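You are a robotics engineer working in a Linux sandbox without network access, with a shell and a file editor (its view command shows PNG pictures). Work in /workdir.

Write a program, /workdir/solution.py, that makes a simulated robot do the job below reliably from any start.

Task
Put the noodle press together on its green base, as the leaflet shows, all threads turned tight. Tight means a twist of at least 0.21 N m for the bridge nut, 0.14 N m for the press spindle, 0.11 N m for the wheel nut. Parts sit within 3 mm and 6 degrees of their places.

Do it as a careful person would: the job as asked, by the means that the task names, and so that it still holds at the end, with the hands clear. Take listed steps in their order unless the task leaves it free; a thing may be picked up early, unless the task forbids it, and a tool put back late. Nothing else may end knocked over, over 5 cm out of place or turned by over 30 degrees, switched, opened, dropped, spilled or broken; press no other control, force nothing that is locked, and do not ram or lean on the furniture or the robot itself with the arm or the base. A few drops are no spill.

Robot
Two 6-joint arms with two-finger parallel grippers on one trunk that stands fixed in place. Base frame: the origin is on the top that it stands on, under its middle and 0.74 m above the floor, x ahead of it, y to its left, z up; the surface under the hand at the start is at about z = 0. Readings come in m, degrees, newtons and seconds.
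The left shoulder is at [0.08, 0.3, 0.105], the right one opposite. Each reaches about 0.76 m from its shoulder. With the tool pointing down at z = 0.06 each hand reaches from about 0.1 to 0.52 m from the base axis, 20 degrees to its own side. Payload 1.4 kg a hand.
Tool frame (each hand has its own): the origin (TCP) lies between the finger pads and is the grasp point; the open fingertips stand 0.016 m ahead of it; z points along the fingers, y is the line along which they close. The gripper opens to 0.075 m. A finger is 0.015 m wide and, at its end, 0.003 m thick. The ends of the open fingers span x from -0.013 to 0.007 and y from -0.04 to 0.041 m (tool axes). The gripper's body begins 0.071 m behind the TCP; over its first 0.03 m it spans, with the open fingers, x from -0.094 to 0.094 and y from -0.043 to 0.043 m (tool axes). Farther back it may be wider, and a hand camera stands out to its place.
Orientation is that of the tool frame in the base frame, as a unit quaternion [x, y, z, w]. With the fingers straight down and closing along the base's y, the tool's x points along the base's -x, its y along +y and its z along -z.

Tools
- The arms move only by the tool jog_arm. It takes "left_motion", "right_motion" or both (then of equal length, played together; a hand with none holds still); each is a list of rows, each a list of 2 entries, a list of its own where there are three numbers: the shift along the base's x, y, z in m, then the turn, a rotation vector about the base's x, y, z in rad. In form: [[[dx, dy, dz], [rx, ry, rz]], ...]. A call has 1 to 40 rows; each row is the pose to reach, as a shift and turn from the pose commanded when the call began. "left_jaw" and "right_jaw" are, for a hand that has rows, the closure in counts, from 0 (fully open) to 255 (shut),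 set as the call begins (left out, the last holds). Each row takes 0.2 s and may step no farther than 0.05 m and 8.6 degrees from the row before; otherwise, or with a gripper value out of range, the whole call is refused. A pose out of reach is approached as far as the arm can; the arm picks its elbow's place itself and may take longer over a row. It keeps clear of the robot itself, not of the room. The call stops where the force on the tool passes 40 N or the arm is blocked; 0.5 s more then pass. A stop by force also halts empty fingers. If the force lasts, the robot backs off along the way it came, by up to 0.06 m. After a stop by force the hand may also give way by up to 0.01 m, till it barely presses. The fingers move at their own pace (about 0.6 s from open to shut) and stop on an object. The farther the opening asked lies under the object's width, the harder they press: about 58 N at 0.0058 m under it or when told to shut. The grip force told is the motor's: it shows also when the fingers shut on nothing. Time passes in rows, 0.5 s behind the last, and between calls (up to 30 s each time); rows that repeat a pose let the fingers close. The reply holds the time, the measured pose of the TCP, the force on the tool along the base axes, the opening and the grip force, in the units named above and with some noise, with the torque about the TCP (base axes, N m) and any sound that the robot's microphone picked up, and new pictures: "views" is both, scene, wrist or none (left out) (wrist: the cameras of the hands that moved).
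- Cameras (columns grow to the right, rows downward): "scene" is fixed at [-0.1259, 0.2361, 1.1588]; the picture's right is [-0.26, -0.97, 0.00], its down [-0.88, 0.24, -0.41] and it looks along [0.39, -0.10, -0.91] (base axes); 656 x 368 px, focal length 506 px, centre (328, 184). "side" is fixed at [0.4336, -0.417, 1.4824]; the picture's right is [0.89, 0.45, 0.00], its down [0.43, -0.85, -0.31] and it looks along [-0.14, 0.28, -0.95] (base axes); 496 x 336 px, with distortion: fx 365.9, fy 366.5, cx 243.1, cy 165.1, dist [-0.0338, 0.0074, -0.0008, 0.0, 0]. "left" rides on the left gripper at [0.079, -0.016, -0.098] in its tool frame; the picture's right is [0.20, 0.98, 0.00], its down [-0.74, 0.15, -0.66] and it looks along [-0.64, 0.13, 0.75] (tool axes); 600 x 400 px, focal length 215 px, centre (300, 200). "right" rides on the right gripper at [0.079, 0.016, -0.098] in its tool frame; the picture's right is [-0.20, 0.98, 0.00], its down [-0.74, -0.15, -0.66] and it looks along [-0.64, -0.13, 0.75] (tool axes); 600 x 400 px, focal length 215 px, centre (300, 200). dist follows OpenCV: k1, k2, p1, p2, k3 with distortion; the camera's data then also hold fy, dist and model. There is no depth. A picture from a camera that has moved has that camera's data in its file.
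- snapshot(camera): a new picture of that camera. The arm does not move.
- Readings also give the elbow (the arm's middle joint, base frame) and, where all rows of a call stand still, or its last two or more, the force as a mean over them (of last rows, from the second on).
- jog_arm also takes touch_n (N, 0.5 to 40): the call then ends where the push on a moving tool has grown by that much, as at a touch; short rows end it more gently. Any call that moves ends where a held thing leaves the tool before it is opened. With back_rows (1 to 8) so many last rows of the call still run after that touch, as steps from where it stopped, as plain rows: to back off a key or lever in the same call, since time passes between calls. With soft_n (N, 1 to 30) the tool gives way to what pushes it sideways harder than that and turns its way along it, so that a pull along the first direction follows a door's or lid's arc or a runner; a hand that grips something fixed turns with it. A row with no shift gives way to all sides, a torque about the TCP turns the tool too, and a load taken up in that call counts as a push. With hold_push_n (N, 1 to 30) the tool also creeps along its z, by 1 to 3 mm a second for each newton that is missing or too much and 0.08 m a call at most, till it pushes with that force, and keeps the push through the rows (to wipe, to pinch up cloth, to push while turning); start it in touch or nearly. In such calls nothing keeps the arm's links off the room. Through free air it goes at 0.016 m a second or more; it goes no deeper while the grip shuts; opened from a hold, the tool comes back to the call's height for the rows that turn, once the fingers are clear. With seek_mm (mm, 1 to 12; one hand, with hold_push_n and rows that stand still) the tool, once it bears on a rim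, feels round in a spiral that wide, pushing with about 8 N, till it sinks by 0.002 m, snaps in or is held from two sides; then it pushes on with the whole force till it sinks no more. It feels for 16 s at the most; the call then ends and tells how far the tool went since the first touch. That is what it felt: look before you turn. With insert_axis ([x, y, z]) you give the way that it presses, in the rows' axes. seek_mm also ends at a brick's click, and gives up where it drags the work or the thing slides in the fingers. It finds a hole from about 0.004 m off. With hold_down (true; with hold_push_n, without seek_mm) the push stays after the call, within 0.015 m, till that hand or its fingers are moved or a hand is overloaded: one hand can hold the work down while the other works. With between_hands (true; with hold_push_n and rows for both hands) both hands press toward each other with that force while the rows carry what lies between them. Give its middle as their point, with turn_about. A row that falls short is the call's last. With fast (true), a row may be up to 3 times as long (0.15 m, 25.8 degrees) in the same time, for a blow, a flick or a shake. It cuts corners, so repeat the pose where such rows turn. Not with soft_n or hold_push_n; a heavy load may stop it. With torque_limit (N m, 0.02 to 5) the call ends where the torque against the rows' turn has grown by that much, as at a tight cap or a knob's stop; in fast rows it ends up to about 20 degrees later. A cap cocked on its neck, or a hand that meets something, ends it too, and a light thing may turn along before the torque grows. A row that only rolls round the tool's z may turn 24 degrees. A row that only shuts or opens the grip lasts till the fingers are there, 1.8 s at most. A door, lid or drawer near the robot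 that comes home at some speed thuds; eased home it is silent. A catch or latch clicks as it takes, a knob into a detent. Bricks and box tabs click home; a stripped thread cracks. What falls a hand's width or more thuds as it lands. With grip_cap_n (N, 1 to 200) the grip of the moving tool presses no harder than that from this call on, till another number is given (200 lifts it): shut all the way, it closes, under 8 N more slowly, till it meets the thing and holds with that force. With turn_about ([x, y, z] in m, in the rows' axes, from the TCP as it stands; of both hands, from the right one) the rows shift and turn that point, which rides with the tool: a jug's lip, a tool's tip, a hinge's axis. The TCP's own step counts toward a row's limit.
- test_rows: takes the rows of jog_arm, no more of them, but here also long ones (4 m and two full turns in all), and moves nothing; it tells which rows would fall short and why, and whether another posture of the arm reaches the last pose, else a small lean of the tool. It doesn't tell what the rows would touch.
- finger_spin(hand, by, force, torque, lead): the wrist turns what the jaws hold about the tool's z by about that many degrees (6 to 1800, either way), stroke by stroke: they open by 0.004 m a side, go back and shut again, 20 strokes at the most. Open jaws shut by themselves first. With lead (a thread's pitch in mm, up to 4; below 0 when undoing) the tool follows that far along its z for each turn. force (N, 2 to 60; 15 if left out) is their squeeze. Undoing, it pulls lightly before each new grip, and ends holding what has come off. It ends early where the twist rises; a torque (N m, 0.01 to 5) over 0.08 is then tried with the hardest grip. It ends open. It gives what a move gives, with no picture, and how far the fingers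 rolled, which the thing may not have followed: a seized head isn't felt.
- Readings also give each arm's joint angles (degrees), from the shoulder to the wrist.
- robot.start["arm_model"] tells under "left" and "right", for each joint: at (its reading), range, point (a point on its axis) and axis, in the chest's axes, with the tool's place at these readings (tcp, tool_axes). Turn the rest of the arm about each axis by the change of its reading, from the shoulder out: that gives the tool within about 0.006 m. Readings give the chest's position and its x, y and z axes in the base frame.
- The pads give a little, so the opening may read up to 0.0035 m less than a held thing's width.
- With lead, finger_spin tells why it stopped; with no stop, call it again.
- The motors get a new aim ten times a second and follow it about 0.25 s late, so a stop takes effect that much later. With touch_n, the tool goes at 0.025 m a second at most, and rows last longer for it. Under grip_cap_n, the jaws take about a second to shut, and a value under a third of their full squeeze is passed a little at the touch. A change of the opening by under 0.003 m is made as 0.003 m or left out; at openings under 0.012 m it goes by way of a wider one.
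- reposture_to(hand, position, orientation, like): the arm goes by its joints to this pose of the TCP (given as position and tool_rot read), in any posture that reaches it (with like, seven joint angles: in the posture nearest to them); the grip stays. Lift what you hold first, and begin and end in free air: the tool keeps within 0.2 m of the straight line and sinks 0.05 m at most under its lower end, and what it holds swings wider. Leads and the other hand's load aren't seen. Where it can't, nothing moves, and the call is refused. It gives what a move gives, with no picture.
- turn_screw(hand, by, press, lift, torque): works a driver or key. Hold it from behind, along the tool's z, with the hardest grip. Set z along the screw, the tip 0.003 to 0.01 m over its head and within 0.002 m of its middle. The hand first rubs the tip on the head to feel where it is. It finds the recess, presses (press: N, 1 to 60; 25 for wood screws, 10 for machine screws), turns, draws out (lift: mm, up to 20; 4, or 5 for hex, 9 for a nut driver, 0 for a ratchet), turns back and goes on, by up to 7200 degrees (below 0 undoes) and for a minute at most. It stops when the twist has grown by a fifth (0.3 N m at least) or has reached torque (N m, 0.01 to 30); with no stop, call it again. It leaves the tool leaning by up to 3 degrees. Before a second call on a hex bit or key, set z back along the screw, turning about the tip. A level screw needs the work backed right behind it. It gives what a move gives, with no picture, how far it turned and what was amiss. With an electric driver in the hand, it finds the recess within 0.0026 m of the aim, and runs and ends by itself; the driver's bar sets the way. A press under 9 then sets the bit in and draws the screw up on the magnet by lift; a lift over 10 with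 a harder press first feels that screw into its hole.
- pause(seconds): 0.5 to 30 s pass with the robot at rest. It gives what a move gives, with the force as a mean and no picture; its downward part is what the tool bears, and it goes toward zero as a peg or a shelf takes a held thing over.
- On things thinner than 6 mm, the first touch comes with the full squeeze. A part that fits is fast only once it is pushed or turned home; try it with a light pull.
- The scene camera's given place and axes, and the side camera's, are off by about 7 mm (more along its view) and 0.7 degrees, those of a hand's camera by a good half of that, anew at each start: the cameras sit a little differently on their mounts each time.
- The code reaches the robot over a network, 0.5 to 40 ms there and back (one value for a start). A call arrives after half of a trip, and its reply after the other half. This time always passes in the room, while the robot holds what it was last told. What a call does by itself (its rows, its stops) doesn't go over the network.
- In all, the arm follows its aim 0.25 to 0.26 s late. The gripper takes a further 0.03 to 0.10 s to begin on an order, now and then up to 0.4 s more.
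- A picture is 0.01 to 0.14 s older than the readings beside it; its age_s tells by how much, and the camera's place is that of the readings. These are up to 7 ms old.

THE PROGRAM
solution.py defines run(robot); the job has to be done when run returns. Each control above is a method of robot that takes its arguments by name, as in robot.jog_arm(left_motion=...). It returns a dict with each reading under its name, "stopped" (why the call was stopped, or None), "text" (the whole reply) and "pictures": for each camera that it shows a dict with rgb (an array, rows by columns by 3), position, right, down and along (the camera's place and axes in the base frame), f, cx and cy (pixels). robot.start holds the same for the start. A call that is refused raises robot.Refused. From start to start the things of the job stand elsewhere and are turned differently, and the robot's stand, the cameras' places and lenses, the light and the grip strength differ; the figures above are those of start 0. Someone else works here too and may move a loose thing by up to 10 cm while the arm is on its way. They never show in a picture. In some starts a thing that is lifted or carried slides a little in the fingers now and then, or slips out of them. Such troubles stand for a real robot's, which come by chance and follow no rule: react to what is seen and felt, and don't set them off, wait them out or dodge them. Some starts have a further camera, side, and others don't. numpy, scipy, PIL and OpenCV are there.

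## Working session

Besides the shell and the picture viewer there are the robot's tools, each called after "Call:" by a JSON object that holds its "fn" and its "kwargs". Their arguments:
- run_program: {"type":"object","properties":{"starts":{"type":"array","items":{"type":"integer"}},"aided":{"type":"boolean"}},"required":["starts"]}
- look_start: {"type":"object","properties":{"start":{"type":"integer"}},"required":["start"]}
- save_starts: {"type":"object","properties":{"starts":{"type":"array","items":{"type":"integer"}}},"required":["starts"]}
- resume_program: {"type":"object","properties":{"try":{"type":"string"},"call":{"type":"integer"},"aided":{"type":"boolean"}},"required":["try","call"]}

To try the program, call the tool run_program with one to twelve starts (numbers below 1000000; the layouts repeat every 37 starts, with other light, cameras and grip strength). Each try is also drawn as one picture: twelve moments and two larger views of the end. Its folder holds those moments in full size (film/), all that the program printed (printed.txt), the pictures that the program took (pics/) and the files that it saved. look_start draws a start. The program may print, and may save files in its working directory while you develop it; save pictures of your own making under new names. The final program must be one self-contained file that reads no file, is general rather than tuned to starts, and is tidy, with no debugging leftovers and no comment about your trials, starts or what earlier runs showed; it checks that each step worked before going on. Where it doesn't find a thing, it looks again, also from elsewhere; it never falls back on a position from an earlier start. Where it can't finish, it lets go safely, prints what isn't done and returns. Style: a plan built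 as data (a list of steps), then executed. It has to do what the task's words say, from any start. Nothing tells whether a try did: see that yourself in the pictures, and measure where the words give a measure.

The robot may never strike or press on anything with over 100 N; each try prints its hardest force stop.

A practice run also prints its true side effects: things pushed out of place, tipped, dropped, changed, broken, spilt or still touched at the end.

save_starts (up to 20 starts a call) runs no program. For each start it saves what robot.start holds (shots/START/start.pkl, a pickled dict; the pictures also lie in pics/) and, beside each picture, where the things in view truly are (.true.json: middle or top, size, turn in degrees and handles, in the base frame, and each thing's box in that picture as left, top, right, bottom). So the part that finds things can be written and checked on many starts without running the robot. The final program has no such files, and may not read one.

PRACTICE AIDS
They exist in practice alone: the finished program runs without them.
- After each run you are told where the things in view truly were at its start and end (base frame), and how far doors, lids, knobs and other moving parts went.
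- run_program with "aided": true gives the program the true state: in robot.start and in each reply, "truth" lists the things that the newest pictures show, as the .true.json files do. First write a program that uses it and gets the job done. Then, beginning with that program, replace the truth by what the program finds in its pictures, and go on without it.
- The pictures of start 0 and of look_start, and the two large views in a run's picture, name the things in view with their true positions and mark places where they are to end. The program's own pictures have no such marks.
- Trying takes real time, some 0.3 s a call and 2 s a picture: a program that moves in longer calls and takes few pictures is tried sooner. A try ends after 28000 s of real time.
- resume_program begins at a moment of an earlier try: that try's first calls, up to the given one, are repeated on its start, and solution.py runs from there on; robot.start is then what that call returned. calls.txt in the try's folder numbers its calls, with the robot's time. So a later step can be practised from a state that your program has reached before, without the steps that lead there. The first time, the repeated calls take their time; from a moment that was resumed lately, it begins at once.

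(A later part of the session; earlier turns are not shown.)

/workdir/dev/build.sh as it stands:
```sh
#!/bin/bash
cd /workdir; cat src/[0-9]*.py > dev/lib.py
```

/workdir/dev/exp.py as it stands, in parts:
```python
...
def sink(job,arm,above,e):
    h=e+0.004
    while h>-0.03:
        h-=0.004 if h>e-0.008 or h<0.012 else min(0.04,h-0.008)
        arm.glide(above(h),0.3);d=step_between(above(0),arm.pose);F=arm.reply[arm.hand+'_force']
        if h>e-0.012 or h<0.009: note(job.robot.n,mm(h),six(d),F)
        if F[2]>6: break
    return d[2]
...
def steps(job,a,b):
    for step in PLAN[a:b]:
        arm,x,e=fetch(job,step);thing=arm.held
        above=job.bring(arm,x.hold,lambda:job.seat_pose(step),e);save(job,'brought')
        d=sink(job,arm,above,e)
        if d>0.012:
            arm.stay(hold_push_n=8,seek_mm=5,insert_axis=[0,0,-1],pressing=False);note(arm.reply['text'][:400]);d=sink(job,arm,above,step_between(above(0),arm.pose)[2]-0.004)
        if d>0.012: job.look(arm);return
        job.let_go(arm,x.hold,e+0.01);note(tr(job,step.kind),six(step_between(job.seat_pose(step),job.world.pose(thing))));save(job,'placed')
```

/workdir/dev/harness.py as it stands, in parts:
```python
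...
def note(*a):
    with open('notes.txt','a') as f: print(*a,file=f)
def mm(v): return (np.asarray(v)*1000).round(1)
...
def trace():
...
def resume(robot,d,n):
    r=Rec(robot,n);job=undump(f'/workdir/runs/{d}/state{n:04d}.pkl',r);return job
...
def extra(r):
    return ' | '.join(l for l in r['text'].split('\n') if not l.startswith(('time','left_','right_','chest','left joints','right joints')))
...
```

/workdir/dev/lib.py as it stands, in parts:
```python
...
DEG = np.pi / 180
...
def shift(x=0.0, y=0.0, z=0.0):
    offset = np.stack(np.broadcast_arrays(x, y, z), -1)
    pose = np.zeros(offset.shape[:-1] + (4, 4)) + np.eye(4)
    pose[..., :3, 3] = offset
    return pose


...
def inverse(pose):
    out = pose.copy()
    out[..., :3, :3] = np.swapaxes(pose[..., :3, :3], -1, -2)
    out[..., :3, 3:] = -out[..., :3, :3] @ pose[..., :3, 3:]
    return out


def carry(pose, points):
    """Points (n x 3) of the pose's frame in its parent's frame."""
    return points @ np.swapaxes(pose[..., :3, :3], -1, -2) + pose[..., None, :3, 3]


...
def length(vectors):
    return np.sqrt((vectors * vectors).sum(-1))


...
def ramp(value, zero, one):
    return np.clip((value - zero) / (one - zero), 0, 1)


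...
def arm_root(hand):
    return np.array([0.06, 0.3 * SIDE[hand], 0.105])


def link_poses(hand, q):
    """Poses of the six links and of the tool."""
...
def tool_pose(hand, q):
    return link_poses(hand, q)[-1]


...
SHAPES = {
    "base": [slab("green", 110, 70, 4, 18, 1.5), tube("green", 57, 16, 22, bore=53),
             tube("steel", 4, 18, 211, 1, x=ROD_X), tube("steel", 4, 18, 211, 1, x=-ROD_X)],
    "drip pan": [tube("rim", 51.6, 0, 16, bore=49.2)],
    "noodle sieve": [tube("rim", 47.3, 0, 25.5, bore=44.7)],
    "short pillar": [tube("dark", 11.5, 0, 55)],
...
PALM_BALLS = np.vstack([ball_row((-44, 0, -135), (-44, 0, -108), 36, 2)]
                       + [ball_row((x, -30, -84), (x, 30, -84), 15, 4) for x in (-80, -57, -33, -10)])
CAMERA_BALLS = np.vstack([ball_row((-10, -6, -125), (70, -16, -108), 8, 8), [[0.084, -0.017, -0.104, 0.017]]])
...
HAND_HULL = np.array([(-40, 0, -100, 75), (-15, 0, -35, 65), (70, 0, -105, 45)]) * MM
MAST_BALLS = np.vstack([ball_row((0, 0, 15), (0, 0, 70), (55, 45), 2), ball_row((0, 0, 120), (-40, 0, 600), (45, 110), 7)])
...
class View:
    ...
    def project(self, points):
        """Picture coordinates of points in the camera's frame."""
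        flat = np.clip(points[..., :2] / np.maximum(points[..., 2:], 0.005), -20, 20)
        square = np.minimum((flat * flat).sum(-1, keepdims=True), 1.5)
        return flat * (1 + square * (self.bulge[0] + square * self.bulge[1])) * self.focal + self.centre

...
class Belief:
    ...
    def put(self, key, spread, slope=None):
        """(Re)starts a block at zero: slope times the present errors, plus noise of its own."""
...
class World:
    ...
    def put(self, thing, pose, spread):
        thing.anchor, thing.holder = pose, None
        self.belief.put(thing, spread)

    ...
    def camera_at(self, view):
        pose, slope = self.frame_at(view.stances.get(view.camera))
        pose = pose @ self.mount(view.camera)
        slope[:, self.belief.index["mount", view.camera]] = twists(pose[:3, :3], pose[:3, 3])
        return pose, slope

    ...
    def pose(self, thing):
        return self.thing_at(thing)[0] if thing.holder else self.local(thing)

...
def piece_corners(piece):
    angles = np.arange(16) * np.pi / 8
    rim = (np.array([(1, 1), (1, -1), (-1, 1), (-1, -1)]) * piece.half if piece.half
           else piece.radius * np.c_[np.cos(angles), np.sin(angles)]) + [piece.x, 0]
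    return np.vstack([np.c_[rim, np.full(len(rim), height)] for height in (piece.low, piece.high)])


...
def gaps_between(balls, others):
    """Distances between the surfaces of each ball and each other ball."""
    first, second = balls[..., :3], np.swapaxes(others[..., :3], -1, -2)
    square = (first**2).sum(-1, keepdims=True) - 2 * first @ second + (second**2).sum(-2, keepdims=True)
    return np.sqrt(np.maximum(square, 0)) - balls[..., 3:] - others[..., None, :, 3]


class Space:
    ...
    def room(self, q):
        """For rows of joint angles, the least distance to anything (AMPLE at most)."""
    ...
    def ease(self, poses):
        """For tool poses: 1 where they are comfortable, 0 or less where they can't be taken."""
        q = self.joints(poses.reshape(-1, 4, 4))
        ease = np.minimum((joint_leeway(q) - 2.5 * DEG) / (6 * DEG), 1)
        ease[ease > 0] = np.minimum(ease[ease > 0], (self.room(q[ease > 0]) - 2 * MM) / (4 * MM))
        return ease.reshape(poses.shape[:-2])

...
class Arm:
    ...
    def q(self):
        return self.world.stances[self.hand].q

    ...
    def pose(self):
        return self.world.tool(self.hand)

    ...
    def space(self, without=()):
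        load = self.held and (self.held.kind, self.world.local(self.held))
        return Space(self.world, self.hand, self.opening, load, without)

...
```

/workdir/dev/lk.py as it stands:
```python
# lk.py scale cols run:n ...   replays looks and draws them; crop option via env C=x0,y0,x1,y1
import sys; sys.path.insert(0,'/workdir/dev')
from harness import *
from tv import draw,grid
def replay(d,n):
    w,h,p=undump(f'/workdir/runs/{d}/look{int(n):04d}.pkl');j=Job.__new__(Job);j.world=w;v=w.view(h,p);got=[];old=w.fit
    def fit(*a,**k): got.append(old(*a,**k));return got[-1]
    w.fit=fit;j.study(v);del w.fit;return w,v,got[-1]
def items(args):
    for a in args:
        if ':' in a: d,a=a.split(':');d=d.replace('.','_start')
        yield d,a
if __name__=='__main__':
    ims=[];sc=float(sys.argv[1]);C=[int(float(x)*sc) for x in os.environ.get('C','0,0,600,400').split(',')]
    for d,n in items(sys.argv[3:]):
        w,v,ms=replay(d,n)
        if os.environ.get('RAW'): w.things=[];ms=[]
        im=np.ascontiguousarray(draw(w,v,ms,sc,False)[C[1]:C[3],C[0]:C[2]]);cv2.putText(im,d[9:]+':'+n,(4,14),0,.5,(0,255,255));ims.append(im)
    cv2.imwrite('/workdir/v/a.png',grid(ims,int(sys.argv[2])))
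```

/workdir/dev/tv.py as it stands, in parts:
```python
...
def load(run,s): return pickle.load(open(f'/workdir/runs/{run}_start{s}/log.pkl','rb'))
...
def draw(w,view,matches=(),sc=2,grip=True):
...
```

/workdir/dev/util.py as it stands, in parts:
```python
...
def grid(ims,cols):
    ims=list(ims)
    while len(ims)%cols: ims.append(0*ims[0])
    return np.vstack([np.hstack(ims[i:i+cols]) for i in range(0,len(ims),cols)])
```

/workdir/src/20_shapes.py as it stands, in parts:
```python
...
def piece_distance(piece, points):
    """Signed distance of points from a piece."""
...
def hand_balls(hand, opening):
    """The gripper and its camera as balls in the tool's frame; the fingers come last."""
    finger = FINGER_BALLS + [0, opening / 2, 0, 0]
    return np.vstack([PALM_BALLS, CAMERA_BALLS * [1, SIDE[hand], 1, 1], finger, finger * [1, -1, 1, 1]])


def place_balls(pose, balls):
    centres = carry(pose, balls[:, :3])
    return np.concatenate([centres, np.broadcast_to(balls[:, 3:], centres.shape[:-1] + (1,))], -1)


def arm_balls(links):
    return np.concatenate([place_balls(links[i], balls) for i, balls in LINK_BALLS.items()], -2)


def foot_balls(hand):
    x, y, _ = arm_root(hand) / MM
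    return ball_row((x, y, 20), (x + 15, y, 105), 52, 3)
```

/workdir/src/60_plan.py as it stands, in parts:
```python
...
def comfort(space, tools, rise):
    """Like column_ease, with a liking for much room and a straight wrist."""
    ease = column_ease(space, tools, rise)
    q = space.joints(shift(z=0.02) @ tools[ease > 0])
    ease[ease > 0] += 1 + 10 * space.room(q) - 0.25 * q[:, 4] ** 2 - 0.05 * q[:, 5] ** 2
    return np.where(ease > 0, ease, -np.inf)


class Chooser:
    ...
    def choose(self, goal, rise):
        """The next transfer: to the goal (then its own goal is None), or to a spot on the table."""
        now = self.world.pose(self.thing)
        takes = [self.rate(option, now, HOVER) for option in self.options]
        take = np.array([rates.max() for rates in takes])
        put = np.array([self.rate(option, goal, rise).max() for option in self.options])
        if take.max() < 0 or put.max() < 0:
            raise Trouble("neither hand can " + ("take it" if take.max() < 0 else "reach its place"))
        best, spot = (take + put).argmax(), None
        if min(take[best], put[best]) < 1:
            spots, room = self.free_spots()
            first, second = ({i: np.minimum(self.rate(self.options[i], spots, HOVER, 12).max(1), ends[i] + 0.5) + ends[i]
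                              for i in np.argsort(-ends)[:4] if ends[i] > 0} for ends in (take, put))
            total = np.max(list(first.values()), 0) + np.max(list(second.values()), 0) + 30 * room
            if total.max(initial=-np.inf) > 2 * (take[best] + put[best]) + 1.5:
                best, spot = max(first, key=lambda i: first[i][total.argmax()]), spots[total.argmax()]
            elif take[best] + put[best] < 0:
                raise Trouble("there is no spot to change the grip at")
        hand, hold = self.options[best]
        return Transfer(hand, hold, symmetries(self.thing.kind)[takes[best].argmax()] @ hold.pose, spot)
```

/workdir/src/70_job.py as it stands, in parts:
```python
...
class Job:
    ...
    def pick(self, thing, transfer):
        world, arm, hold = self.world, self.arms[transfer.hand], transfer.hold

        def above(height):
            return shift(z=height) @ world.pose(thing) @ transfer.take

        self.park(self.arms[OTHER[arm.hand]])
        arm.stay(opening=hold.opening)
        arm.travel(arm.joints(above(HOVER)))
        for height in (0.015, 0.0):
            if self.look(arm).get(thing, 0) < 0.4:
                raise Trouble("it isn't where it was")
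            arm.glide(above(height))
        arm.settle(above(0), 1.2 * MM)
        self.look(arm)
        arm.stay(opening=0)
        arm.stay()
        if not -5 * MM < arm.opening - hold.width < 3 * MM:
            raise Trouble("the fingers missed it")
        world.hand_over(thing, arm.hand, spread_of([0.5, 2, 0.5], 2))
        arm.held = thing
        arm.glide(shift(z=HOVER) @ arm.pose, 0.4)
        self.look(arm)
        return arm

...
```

```bash
cd /workdir/dev; export OMP_NUM_THREADS=1; cat > t14.py <<'E'
from harness import *
import re,collections
o=pickle.load(open('../runs/010_start0/probe.pkl','rb'));h='right'
why=collections.Counter();bad=[];good=[]
for Q,t in o:
    m=re.search(r'\(row (\d+): ([^;]*);',t)
    if m: why[m[2]]+=1;i=int(m[1])-1;bad.append(Q[i]);good+=list(Q[max(i-6,0):i])
    else: good+=list(Q[-4:])
print(why);bad=np.array(bad);good=np.array(good)
def f(q,op=0.075):
    L=link_poses(h,q);c=place_balls(L[-1],hand_balls(h,op));a=arm_balls(L);n=len(PALM_BALLS);m=n+len(CAMERA_BALLS)
    parts=dict(palm=c[:,:n],cam=c[:,n:m],fing=c[:,m:],wrist=a[:,13:],fore=a[:,6:13],upper=a[:,3:6])
    return {(p,k):gaps_between(b,t).min((1,2)) for p,b in parts.items() for k,t in dict(mast=MAST_BALLS,foot=foot_balls(h),upper=a[:,:6],fore=a[:,6:11]).items() if not (p in('wrist','fore','upper') and k in('upper','fore'))}
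B=f(bad);G=f(good);K=list(B);Bm=np.array([B[k] for k in K]);Gm=np.array([G[k] for k in K])
for i,k in enumerate(K):
    s=Bm.argmin(0)==i
    print(k,s.sum(),'bad',mm(np.percentile(Bm[i,s],[0,50,90,100])) if s.any() else '','good min',mm(Gm[i].min()))
for i in np.argsort(-Bm.min(0))[:12]: print((bad[i]/DEG).round(),mm(tool_pose(h,bad[i])[:3,3]),[(K[j],float(mm(Bm[j,i]))) for j in np.argsort(Bm[:,i])[:3]])
E
python t14.py
```

```text
Counter({"the arm would meet the robot's body": 139, 'joint 6 at its end (1 is at the shoulder)': 9})
('palm', 'mast') 3 bad [-39.  -18.5  -4.1  -0.5] good min -52.5
('palm', 'foot') 0 bad  good min -0.5
('palm', 'upper') 0 bad  good min 17.5
('palm', 'fore') 7 bad [68.1 71.5 78.3 78.7] good min 49.4
('cam', 'mast') 6 bad [-61.2 -45.7 -34.4 -32.2] good min -59.4
('cam', 'foot') 24 bad [-9.9  0.7 23.9 58.5] good min -7.1
('cam', 'upper') 21 bad [-14.4  -0.9   3.9  27.3] good min -12.0
('cam', 'fore') 0 bad  good min 78.0
('fing', 'mast') 9 bad [-40.1 -21.1 -13.3 -12.4] good min -34.2
('fing', 'foot') 48 bad [-13.4   7.6  32.   52.9] good min -8.1
('fing', 'upper') 2 bad [12.8 28.  40.1 43.2] good min 9.9
('fing', 'fore') 0 bad  good min 114.0
('wrist', 'mast') 20 bad [-91.9 -59.8   2.8  23.5] good min -93.0
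('wrist', 'foot') 0 bad  good min 36.0
('fore', 'mast') 4 bad [-52.1 -43.4 -28.1 -23.2] good min -55.0
('fore', 'foot') 0 bad  good min 39.5
('upper', 'mast') 0 bad  good min -2.1
('upper', 'foot') 4 bad [70.8 76.3 80.3 80.6] good min 53.8
[-101.   10.  111.   54.  -11.   82.] [   5.8 -618.    41.8] [(('upper', 'foot'), 80.6), (('palm', 'fore'), 82.7), (('cam', 'fore'), 128.3)]
[-122.    5.  128.   50.   19.   61.] [  14.7 -542.    27.3] [(('upper', 'foot'), 79.5), (('palm', 'fore'), 84.2), (('cam', 'fore'), 113.2)]
[-133.   13.  128.   58.   21.   47.] [  -1.6 -494.9   12.9] [(('palm', 'fore'), 78.7), (('upper', 'foot'), 83.9), (('cam', 'fore'), 104.4)]
[-129.   25.  103.   60.   10.   51.] [ -82.2 -574.7   15.1] [(('palm', 'fore'), 78.0), (('upper', 'foot'), 89.1), (('cam', 'fore'), 108.3)]
[-83.  -8. 126.  65. -20.  99.] [  73.2 -521.4   59.2] [(('palm', 'fore'), 73.1), (('upper', 'foot'), 73.4), (('fing', 'upper'), 104.8)]
[-103.   -9.  126.   56.   -4.   80.] [  34.7 -550.6   66.2] [(('upper', 'foot'), 73.1), (('palm', 'fore'), 81.6), (('cam', 'fore'), 124.1)]
[-87.   4. 128.  59. -49.  99.] [ -25.6 -529.2   33.7] [(('palm', 'fore'), 71.5), (('upper', 'foot'), 77.5), (('fing', 'upper'), 125.0)]
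[-122.    6.  111.   68.    9.   62.] [ -17.2 -547.7   81.3] [(('palm', 'fore'), 71.3), (('upper', 'foot'), 79.7), (('cam', 'fore'), 103.8)]
[-101.  -14.  136.   55.  -17.   80.] [  12.8 -495.8   37.1] [(('upper', 'foot'), 70.8), (('palm', 'fore'), 81.1), (('fing', 'foot'), 89.5)]
[-119.   16.  102.   69.   17.   64.] [  -6.1 -595.8   80.8] [(('palm', 'fore'), 69.9), (('upper', 'foot'), 84.1), (('cam', 'fore'), 99.5)]
[-81.  -4. 115.  71. -16. 100.] [  94.9 -549.3   91.7] [(('palm', 'fore'), 68.1), (('upper', 'foot'), 74.7), (('cam', 'fore'), 118.9)]
[-83. -29. 151.  32.  40. -50.] [ 166.3 -490.6   40.7] [(('cam', 'foot'), 58.5), (('upper', 'foot'), 67.2), (('upper', 'mast'), 77.4)]
```

```bash
cd /workdir/dev; export OMP_NUM_THREADS=1; python - <<'E'
s=open('t14.py').read()
s=s.replace("    if m: why","    if m and 'joint' in m[2]: continue\n    if m: why")
s=s.replace("print(why);","bad.append(np.array([91,-49.4,149.2,59.6,-17.6,35])*DEG);")
s=s.replace("    return {(p,k)","    return {(p,'plate'):(piece_distance(SHAPES['foot plate'][0],parts[p][...,:3]-arm_root(h)*[1,1,0])-parts[p][...,3]).min(1) for p in ('palm','cam','fing')}|{(p,k)")
s=s.replace("[:12]:","[:14].tolist()+[-1]:").replace("    print(k,s.sum()","    if s.any(): print(k,s.sum()")
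open('t14.py','w').write(s)
E
python t14.py
```

```text
('cam', 'plate') 1 bad [25.8 25.8 25.8 25.8] good min 23.2
('fing', 'plate') 18 bad [-0.3 17.5 31.9 52.5] good min 1.5
('palm', 'mast') 3 bad [-39.  -18.5  -4.1  -0.5] good min -52.5
('palm', 'fore') 1 bad [71.5 71.5 71.5 71.5] good min 49.4
('cam', 'mast') 6 bad [-61.2 -45.7 -34.4 -32.2] good min -59.4
('cam', 'foot') 21 bad [-9.9 -1.6 14.6 25. ] good min -7.1
('cam', 'upper') 20 bad [-14.4  -1.    3.1  17.8] good min -12.0
('fing', 'mast') 9 bad [-40.1 -21.1 -13.3 -12.4] good min -34.2
('fing', 'foot') 36 bad [-13.4   1.   15.7  29.7] good min -8.1
('fing', 'upper') 2 bad [12.8 28.  40.1 43.2] good min 9.9
('wrist', 'mast') 19 bad [-91.9 -59.9  -3.9   4.9] good min -93.0
('fore', 'mast') 4 bad [-52.1 -43.4 -28.1 -23.2] good min -55.0
[-87.   4. 128.  59. -49.  99.] [ -25.6 -529.2   33.7] [(('palm', 'fore'), 71.5), (('upper', 'foot'), 77.5), (('fing', 'plate'), 89.8)]
[-101.  -14.  136.   55.  -17.   80.] [  12.8 -495.8   37.1] [(('fing', 'plate'), 52.5), (('upper', 'foot'), 70.8), (('palm', 'fore'), 81.1)]
[-116.  -30.  134.   71.   -9.   68.] [   8.5 -439.1   88.7] [(('fing', 'upper'), 43.2), (('fing', 'foot'), 47.8), (('fing', 'plate'), 54.6)]
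[ 50. -31. 152.  50.  42. -74.] [  97.5 -134.7   33. ] [(('fing', 'plate'), 33.6), (('cam', 'foot'), 40.9), (('fing', 'foot'), 43.6)]
[-96. -15. 134.  68.   6.  33.] [  85.5 -437.1   63.8] [(('fing', 'plate'), 31.2), (('fing', 'foot'), 52.9), (('fing', 'upper'), 54.0)]
[ 80. -30. 138.  72. -18.  88.] [  93.4 -162.    71.4] [(('fing', 'foot'), 29.7), (('fing', 'plate'), 37.2), (('fing', 'upper'), 38.1)]
[-74. -27. 139.  65.   1. -62.] [  66.1 -447.2   63.2] [(('fing', 'plate'), 29.0), (('fing', 'foot'), 33.4), (('fing', 'upper'), 43.9)]
[-83. -29. 151.  32.  40. -50.] [ 166.3 -490.6   40.7] [(('cam', 'plate'), 25.8), (('cam', 'foot'), 58.5), (('upper', 'foot'), 67.2)]
[-83. -34. 142.  61.   3. -47.] [  54.  -443.    61.1] [(('fing', 'plate'), 25.4), (('fing', 'foot'), 30.9), (('cam', 'upper'), 36.8)]
[108. -51. 143.  41.  -5.   4.] [  6.5 -98.9 126.9] [(('cam', 'foot'), 25.0), (('cam', 'upper'), 31.7), (('palm', 'mast'), 33.3)]
[-91. -36. 143.  62.  15. -64.] [  61.8 -442.    60.6] [(('fing', 'foot'), 24.5), (('fing', 'plate'), 25.4), (('fing', 'upper'), 40.6)]
[-99. -65. 158.  25.  21. -10.] [  78.5 -518.1  115.1] [(('cam', 'foot'), 21.4), (('upper', 'mast'), 23.0), (('fore', 'mast'), 39.5)]
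[ 89. -37. 151.  55.  32. -71.] [  11.5 -161.1   34. ] [(('fing', 'plate'), 20.8), (('fing', 'foot'), 31.4), (('cam', 'foot'), 34.3)]
[ 85. -27. 142.  61. -11.  77.] [  62.9 -143.1   47.2] [(('fing', 'plate'), 19.6), (('wrist', 'mast'), 23.5), (('fing', 'foot'), 41.8)]
[ 91. -49. 149.  60. -18.  35.] [  84.1 -177.6   56.8] [(('fing', 'foot'), 16.2), (('cam', 'foot'), 19.5), (('palm', 'foot'), 22.6)]
```

```bash
cd /workdir; python - <<'E'
s=open('src/60_plan.py').read()
s=s.replace('''    ease[ease > 0] += 1 + 10 * space.room(q) - 0.25 * q[:, 4] ** 2 - 0.05 * q[:, 5] ** 2
''','''    balls = place_balls(shift(*-arm_root(space.hand)[:2]) @ tools[ease > 0], HAND_HULL)
    from_foot = (piece_distance(SHAPES["foot plate"][0], balls) - balls[..., 3]).min(-1)
    ease[ease > 0] += 0.7 + ramp(from_foot, -0.05, 0.04) + 10 * space.room(q) - 0.25 * q[:, 4] ** 2 - 0.05 * q[:, 5] ** 2
''')
s=s.replace("if min(take[best], put[best]) < 1:","if min(take[best], put[best]) < 1.5:")
open('src/60_plan.py','w').write(s)
s=open('src/70_job.py').read()
s=s.replace("get(thing, 0) < 0.4","get(thing, 0) < 0.15")
open('src/70_job.py','w').write(s)
s=open('dev/exp.py').read()
s=s.replace("note(arm.reply['text'][:400])","note(extra(arm.reply))").replace("if h>e-0.012 or h<0.009: note","if F[2]>4: note")
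open('dev/exp.py','w').write(s)
E
cat > solution.py <<'E'
import sys; sys.path.insert(0,'/workdir/dev')
from exp import *
@guarded
def run(robot):
    trace();job=resume(robot,'009_start0',196)
    steps(job,5,12)
E
bash dev/build.sh
```

```text
(no output)
```

Call:
{"fn": "resume_program", "kwargs": {"try": "009_start0", "call": 196, "aided": true}}

```text
start 0: the program ran to its end; ended at 669 s after 240 calls; force stops 0; side effects: none; picture: runs/011_start0/film.png
truly, at the start (base frame, m): drip pan middle [0.304, 0.275, 0.009], turned 25.0 degrees; noodle sieve middle [0.206, 0.447, 0.013], turned -155.0 degrees; barrel yoke middle [0.443, 0.292, 0.008], turned -87.0 degrees; noodle die middle [0.074, -0.165, 0.007], turned -35.0 degrees; dough barrel middle [0.33, -0.222, 0.03], turned 107.0 degrees; wooden plunger middle [0.403, -0.358, 0.04], turned -112.0 degrees; thrust pad middle [0.479, 0.019, 0.009], turned -75.0 degrees; press bridge middle [0.562, 0.441, 0.012], turned 86.0 degrees; short pillar middle [0.238, 0.049, 0.028], turned 26.0 degrees; tall pillar middle [0.404, -0.146, 0.05], turned -67.0 degrees; short pillar middle [0.192, 0.15, 0.028], turned -34.0 degrees; tall pillar middle [0.488, -0.184, 0.05], turned -98.0 degrees; hand wheel middle [0.453, 0.463, 0.006], turned -85.0 degrees; bridge nut middle [0.562, -0.225, 0.01], turned 114.0 degrees; bridge nut middle [0.302, -0.34, 0.01], turned -99.0 degrees; press spindle middle [0.614, -0.33, 0.013], turned -3.0 degrees
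truly, at the end (base frame, m): drip pan middle [0.36, 0.049, 0.027], turned -30.0 degrees; noodle sieve middle [0.359, 0.049, 0.034], turned 55.0 degrees; barrel yoke middle [0.359, 0.049, 0.081], turned -90.0 degrees; noodle die middle [0.359, 0.048, 0.09], turned 84.0 degrees; dough barrel middle [0.36, 0.048, 0.116], turned 158.0 degrees; wooden plunger middle [0.36, 0.048, 0.126], turned -53.0 degrees; thrust pad middle [0.359, 0.047, 0.167], turned -88.0 degrees; press bridge middle [0.486, 0.014, 0.043], turned 102.0 degrees; short pillar middle [0.36, 0.132, 0.046], turned 14.0 degrees; tall pillar middle [0.36, 0.132, 0.133], turned -59.0 degrees; short pillar middle [0.36, -0.032, 0.046], turned -65.0 degrees; tall pillar middle [0.361, -0.032, 0.133], turned -69.0 degrees; hand wheel middle [0.453, 0.463, 0.006], turned -85.0 degrees; bridge nut middle [0.562, -0.225, 0.01], turned 114.0 degrees; bridge nut middle [0.302, -0.34, 0.01], turned -99.0 degrees; press spindle middle [0.614, -0.33, 0.013], turned -3.0 degrees
```

```bash
cd /workdir; d=$(ls -d runs/* | tail -1); echo $d; cat $d/notes.txt | cut -c1-150; tail -2 $d/calls.txt
```

```text
runs/011_start0
choose noodle die left 45 False 0.1
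199 look left noodle die sup 0.91 base -1.00 
201 look left noodle die sup 0.97 base -1.00 
207 look left noodle die sup 0.84 base -1.00 
211 look left noodle die sup 0.90 base -1.00 [ 0.1 -1.6 -0.6  0.6 -0.1 -0.1]
width 0.0536 [([0.073, -0.162, 0.051], 1, [0.043, 0.059])]
211 STATE picked t=352
213 look left noodle die sup 0.79 base 0.79 [-0.1 -0.1  0.7  0.6  0.4  0.9]
215 look left noodle die sup 0.93 base 0.65 [-0.3  0.2  0.1 -0.   0.5 -0. ]
218 STATE brought t=365
222 -6.0 [ 0.9 -1.6  1.8 -0.7 -0.9  0. ] [-2.2, 1.9, 4.1]
223 -10.0 [ 1.4 -1.4  1.4 -0.5 -1.   0. ] [-3.2, 2.6, 8.4]
226 look left noodle die sup 0.82 base 0.55 
228 look left noodle die sup 0.93 base 0.64 
[([0.36, 0.05, 0.09], 0, [0.083, 0.097])] [ 0.   0.2  2.1  0.7  2.  30.1]
228 STATE placed t=376
choose dough barrel right 30 False 0.1
232 look right dough barrel sup 0.89 base 0.70 
234 look right dough barrel sup 0.81 base 0.69 
236 look right dough barrel sup 0.82 base 0.62 
240 look right dough barrel sup 0.96 base 0.71 [ 0.2  0.2 -0.5 -0.2  0.8  0.2]
width 0.0529 [([0.323, -0.224, 0.069], 2, [0.038, 0.1])]
240 STATE picked t=395
242 look right dough barrel sup 0.94 base 0.69 [-0.1  0.2  1.8 -2.5 -1.5 -1.8]
244 look right dough barrel sup 0.90 base 0.55 [-0.2 -0.2  0.3 -0.1 -0.4 -0.3]
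245 STATE brought t=404
252 -14.0 [-0.3  1.  -1.8  0.9 -0.9  0.1] [-1.2, -2.4, 4.6]
253 -18.0 [ 2.   4.  -2.4  2.1 -1.5  0.1] [-1.1, -2.5, 9.5]
256 look right dough barrel sup 0.88 base 0.77 
258 look right dough barrel sup 0.68 base 0.84 
[([0.362, 0.052, 0.116], 0, [0.086, 0.146])] [  1.1   0.9   0.1  -0.7   0.2 -29.1]
258 STATE placed t=419
choose wooden plunger right 35 False 0.1
261 look right wooden plunger sup 1.00 base -1.00 
263 look right wooden plunger sup 0.88 base -1.00 
269 look right wooden plunger sup 0.81 base -1.00 
273 look right wooden plunger sup 0.29 base -1.00 [ 0.  -1.7  3.6 -1.1 -1.3 -1.9]
width 0.0389 [([0.4, -0.359, 0.086], 1, [0.046, 0.126])]
273 STATE picked t=439
275 look right wooden plunger sup 0.31 base 0.86 [ 0.3  0.   0.1  2.2 -0.6  3.7]
277 look right wooden plunger sup 0.69 base 0.92 [ 0.5  0.3 -0.5  0.3  0.2  0.6]
279 STATE brought t=449
283 12.0 [ 6.6  7.3 40.7  4.1 -4.   0. ] [-0.3, 0.1, 6.1]
the right tool went since the first touch: [0.0007, 0.0012, -0.0349] | stopped in row 1 (right hand): it sank and bears again, or is held from two sid
288 -9.3 [ 4.2  2.7  4.3  1.9 -2.  -0.1] [-0.3, 0.0, 5.0]
289 -13.3 [ 1.3  0.7 -5.3  0.8 -1.  -0.1] [-0.3, -0.3, 9.3]
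292 look right wooden plunger sup 0.47 base 0.73 
294 look right wooden plunger sup 0.94 base 0.74 
[([0.359, 0.049, 0.126], 0, [0.086, 0.165])] [  0.9   1.8  -3.3   1.1  -0.7 -30.1]
294 STATE placed t=474
choose thrust pad right 30 False 0.1
297 look right thrust pad sup 0.97 base 0.26 
299 look right thrust pad sup 1.00 base 0.06 
305 look right thrust pad sup 1.00 base 0.00 
309 look right thrust pad sup 0.96 base 0.53 [-0.7  0.1 -0.1  0.2 -0.3 -0.1]
width 0.0181 [([0.478, 0.019, 0.057], 1, [0.048, 0.066])]
309 STATE picked t=491
311 look right thrust pad sup 1.00 base 0.88 [-0.7 -0.   1.  -0.2 -1.6  0.1]
313 look right thrust pad sup 1.00 base 0.87 [-0.2 -0.1  0.3  0.4 -0.6 -0.2]
318 STATE brought t=502
324 -12.0 [ 0.6  0.9 -1.4  1.  -1.   0.1] [-0.2, -0.3, 4.9]
325 -16.0 [ 1.5  0.8 -2.1  1.7 -1.3  0. ] [-3.9, -3.6, 6.2]
328 look right thrust pad sup 0.95 base 0.84 
330 look right thrust pad sup 0.28 base 0.83 
[([0.359, 0.049, 0.167], 0, [0.158, 0.176])] [   0.    -1.5    1.7    3.1    3.  -102.5]
330 STATE placed t=517
choose tall pillar left 45 False 0.2
334 look left tall pillar sup 0.99 base 0.89 
336 look left tall pillar sup 1.00 base 0.68 
338 look left tall pillar sup 1.00 base 0.00 
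342 look left tall pillar sup 1.00 base 1.00 [-0.2 -0.8 -0.1 -0.3  0.6  0.3]
width 0.0222 [([0.402, -0.144, 0.087], 2, [0.037, 0.138]), ([0.488, -0.184, 0.05], 0, [0.0, 0.1])]
342 STATE picked t=539
344 look left tall pillar sup 0.96 base 0.88 [ 0.1  0.  -0.1 -0.1  0.4 -0. ]
346 look left tall pillar sup 0.98 base 0.91 [-0.1 -0.1  0.   0.2 -0.1 -0. ]
348 STATE brought t=548
358 -8.0 [ 1.  -1.4 -0.2 -0.4 -1.  -0.2] [-1.7, 1.5, 5.6]
359 -12.0 [ 2.  -0.4 -0.4 -0.6 -1.7 -0.1] [-4.3, 1.8, 11.6]
362 look left tall pillar sup 0.96 base 0.73 
364 look left tall pillar sup 1.00 base 0.88 
[([0.361, 0.132, 0.133], 0, [0.083, 0.183]), ([0.488, -0.184, 0.05], 0, [0.0, 0.1])] [  1.1  -0.5   0.2   0.3  -1.  -80.2]
364 STATE placed t=570
choose tall pillar right 45 False 0.2
368 look right tall pillar sup 0.91 base -1.00 
370 look right tall pillar sup 0.96 base -1.00 
373 look right tall pillar sup 0.96 base -1.00 
377 look right tall pillar sup 1.00 base -1.00 [-0.   0.5 -0.2  0.1  0.1 -0.1]
width 0.0222 [([0.361, 0.132, 0.133], 0, [0.083, 0.183]), ([0.484, -0.185, 0.09], 1, [0.039, 0.14])]
377 STATE picked t=589
379 look right tall pillar sup 0.98 base 0.96 [-0.2  0.   0.2 -0.1 -0.1  0.2]
381 look right tall pillar sup 0.94 base 0.80 [ 0.2  0.  -0.2  0.1  0.2 -0.1]
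386 STATE brought t=600
396 -8.0 [-0.5  0.3 -0.1  0.4 -0.5  0.1] [-1.3, -2.7, 4.8]
397 -12.0 [ 0.4  0.5 -0.6  0.8 -1.1 -0. ] [-4.7, -3.2, 8.7]
400 look right tall pillar sup 0.94 base 0.59 
402 look right tall pillar sup 1.00 base 0.82 
[([0.361, 0.132, 0.133], 0, [0.083, 0.183]), ([0.361, -0.032, 0.133], 0, [0.083, 0.183])] [  0.7   0.4   0.1  -0.2  -0.1 -60.6]
402 STATE placed t=621
choose press bridge left 40 False 0.4
406 look left press bridge sup 0.96 base -1.00 
408 look left press bridge sup 0.96 base -1.00 
410 look left press bridge sup 0.82 base -1.00 
414 look left press bridge sup 0.80 base -1.00 [-0.5 -2.   0.7 -2.5  2.4 -2.2]
width 0.0261 [([0.555, 0.438, 0.044], 3, [0.03, 0.059])]
414 STATE picked t=640
416 look left press bridge sup 0.51 base 0.82 [-1.8 -0.9  2.1 -4.4 -1.1 -0.5]
418 look left press bridge sup 0.55 base 0.84 [ 0.9  0.5 -0.6  0.6  1.3 -0.7]
421 STATE brought t=651
425 8.0 [ 5.  -4.  26.4 -2.3 -3.2 -0.1] [-0.1, 1.1, 5.8]
431 -16.0 [ 0.8 -1.1 -5.3 -1.4 -1.5  0.1] [-0.3, 1.3, 7.1]
434 look left press bridge sup 0.00 base 0.74 
436 look left press bridge sup 0.01 base 0.90 
[([0.486, 0.014, 0.043], 42, [0.005, 0.08])] [ 2.7 -1.5 -5.4 -1.5 -1.6  0.1]
436 STATE placed t=669
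435 667.9 s jog_arm
436 668.6 s jog_arm
```

```bash
cd /workdir; export OMP_NUM_THREADS=1; C=60,90,540,340 python dev/lk.py 1.25 3 011.0:410 414 416 418 434 273 275 277 234
```

```text
(no output)
```

View /workdir/v/a.png

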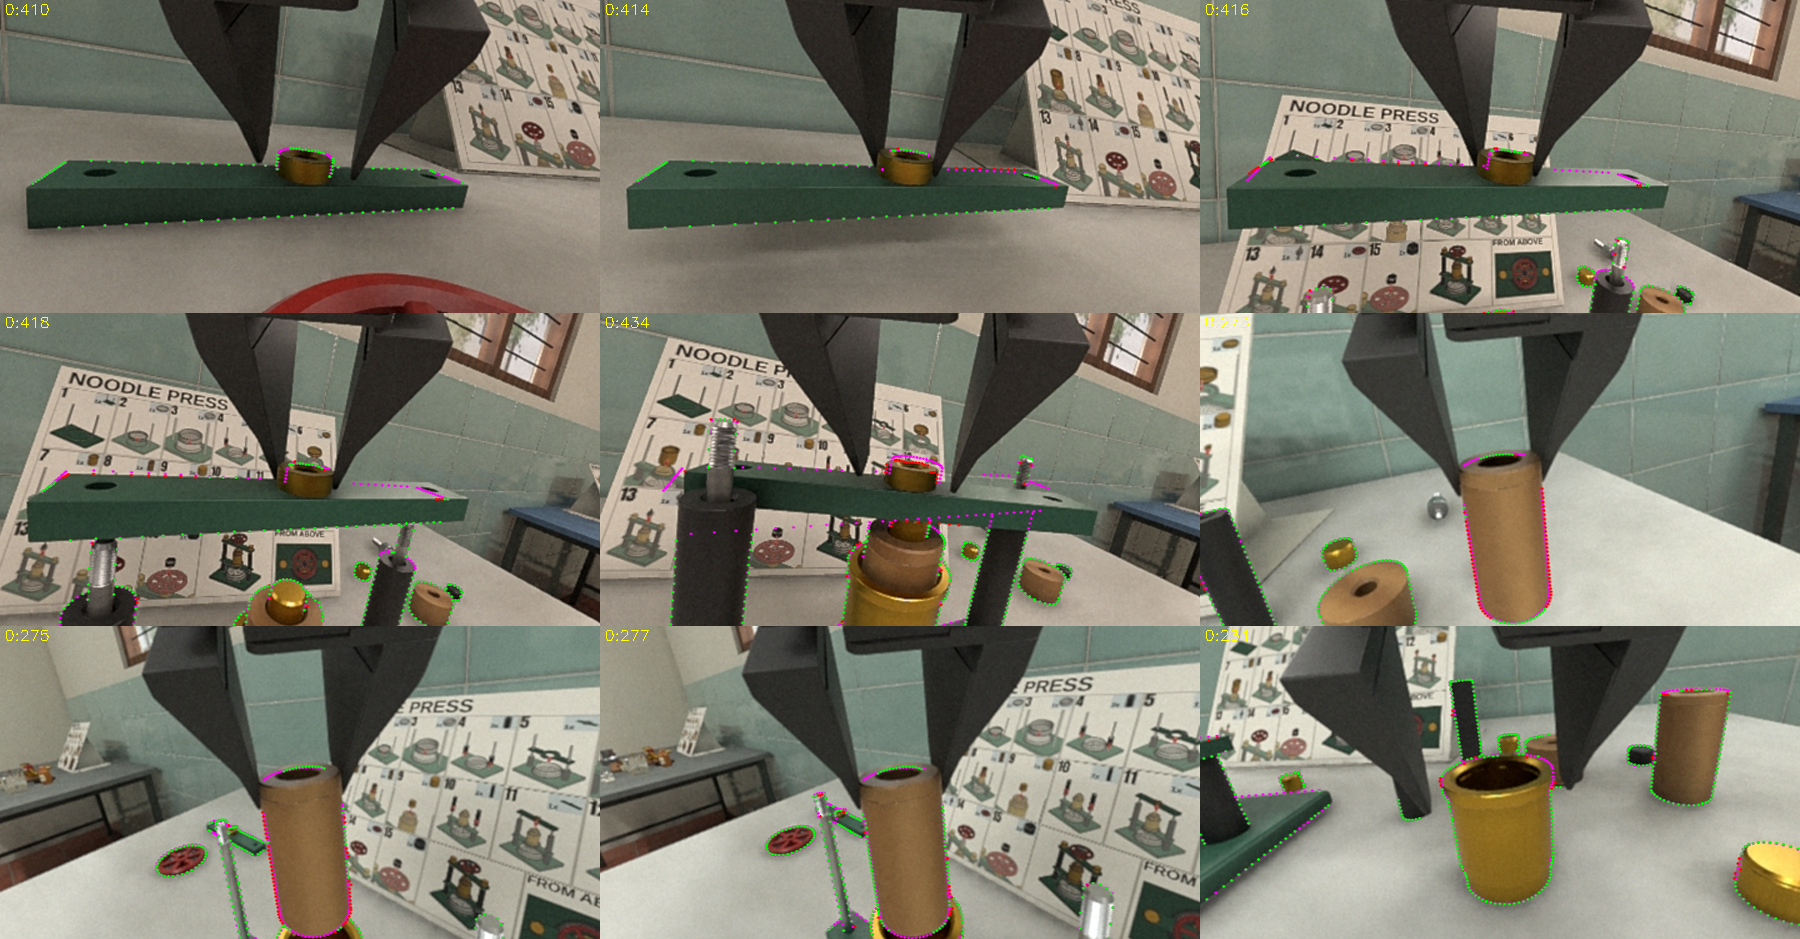

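```bash
cd /workdir; export OMP_NUM_THREADS=1; cat dev/dims2.py; cat > dev/zoom.py <<'E'
# zoom.py size cols kind run:n ...  crops round a thing; kind may be changed by =kind ; env RAW
from lk import *
ims=[];S=int(sys.argv[1])
for a in sys.argv[3:]:
    if a[0]=='=': kind,*at=a[1:].split('@');continue
    if ':' in a: d,a=a.split(':');d=d.replace('.','_start')
    w,v,ms=replay(d,a);C=inverse(w.camera_at(v)[0])
    t=min([t for t in w.things if kind in t.kind],key=lambda t:length((C@w.pose(t))[:3,3]))
    P=np.vstack([piece_corners(p) for p in SHAPES[t.kind]])
    if at: x,y,z,r=np.array(at[0].split(','),float)*MM;P=np.array([x,y,z])+r*np.r_[np.eye(3),-np.eye(3)]
    p=v.size-v.project(carry(C@w.pose(t),P));mid=(p.min(0)+p.max(0))/2;k=min(S/np.ptp(p,axis=0).max()/1.15,8)
    if os.environ.get('RAW'): w.things=[];ms=[]
    im=draw(w,v,ms,k,False);im=cv2.warpAffine(im,np.array([[1,0,round(S/2-k*mid[0])],[0,1.,round(S/2-k*mid[1])]]),(S,S));cv2.putText(im,a,(4,14),0,.5,(0,255,255));ims.append(im)
cv2.imwrite('/workdir/v/a.png',grid(ims,int(sys.argv[2])))
E
cd dev; RAW=1 python zoom.py 360 5 =die 011.0:213 226 =barrel\ y 009.0:174 =dough 011.0:242 256 =plunger 275 =pad 311 328 =base@82,0,200,20 434 =press\ b@0,0,15,25 416
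```

```text
from dims import *
def regress(Ws,kinds=None,damp=1.0,rep=True):
    R={}
    for w,V,ms,pr in Ws:
        for m in ms:
            if (m.weights>0).mean()<0.5: continue
            miss,pull,_=w.misfit(m);P=w.thing_at(m.thing,m.view.stances)[0];ids,N=m.detail
            k=(pull[:,:3]*(N@P[:3,:3].T)).sum(1)*MM
            for i in set(ids):
                o=(ids==i)&(m.weights>0);pc=SHAPES[m.thing.kind][i];n=N[o];p=m.points[o];pl=pull[o,:3]@P[:3,:3]*MM
                out=unit(n*[1,1,0]);inner=((p-[pc.x,0,0])*out).sum(1)<0;topm=p[:,2]>(pc.low+pc.high)/2
                A=np.c_[(pl*out).sum(1)*(abs(out[:,0]) if pc.half else ~inner),(pl*out).sum(1)*(abs(out[:,1]) if pc.half else -1.*inner),pl[:,2]*~topm,pl[:,2]*topm,k[o]*(1-length(n[:,:2])-abs(n[:,2])),pl[:,0]*(pc.x!=0)]
                if pc.low==0: A[:,2]=0
                R.setdefault((m.thing.kind,i),[]).append((A,-miss[o],m.weights[o]/(1+(miss[o]/1.0)**2)*min(1,20/max(o.sum(),1))))
    for (k,i),r in sorted(R.items()):
        if kinds and k not in kinds: continue
        A,y,wt=(np.concatenate(x) for x in zip(*r));H=A.T@(A*wt[:,None])/0.4**2+np.eye(6)*[1,1,1,1,20,1];d=np.linalg.solve(H,A.T@(wt*y)/0.4**2)*MM*damp;sd=np.sqrt(np.diag(np.linalg.inv(H)))
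        pc=SHAPES[k][i];pc=pc._replace(low=pc.low+d[2],high=pc.high+d[3],bevel=max(pc.bevel+d[4],2e-4),x=pc.x+d[5])
        pc=pc._replace(half=(pc.half[0]+d[0],pc.half[1]+d[1])) if pc.half else pc._replace(radius=pc.radius+d[0],bore=pc.bore+d[1])
        SHAPES[k][i]=pc
        if rep: print(k,i,'r',np.round(np.array(pc.half or (pc.radius,pc.bore))/MM,2),'z %.1f %.1f bev %.1f x %.2f'%(pc.low/MM,pc.high/MM,pc.bevel/MM,pc.x/MM),'sd',sd[[0,2,3]].round(2),'n',len(y),'mad %.2f'%np.median(abs(y)))
if __name__=='__main__':
    Ws=[truthworld(0,['006','005'])]+[truthworld(s,['006']) for s in (3,4,5,9,10)]
    for it in range(7):
        W2=[]
        for j,(w,V,ms,pr) in enumerate(Ws):
            if it==0:
                for t in list(w.things):
                    if t.kind=='press spindle':
                        if j: w.things.remove(t)
                        else: t.anchor=t.anchor@shift(z=0.071)@turn(0,np.pi)
            W2.append((w,V,w.fit(V,2,pr),pr))
        Ws=W2;regress(Ws,rep=it==6,damp=1.3)
    w,V,ms,pr=Ws[0];ms=w.fit(V,1,pr);ims=[]
    for k,n in [('base',1),('barrel yoke',2),('dough barrel',2),('drip pan',2),('noodle sieve',2),('press spindle',2),('wooden block',1)]: ims+=crops(w,ms,k,n)
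    cv2.imwrite('../v/a.jpg',grid(ims,6),[1,90])
```

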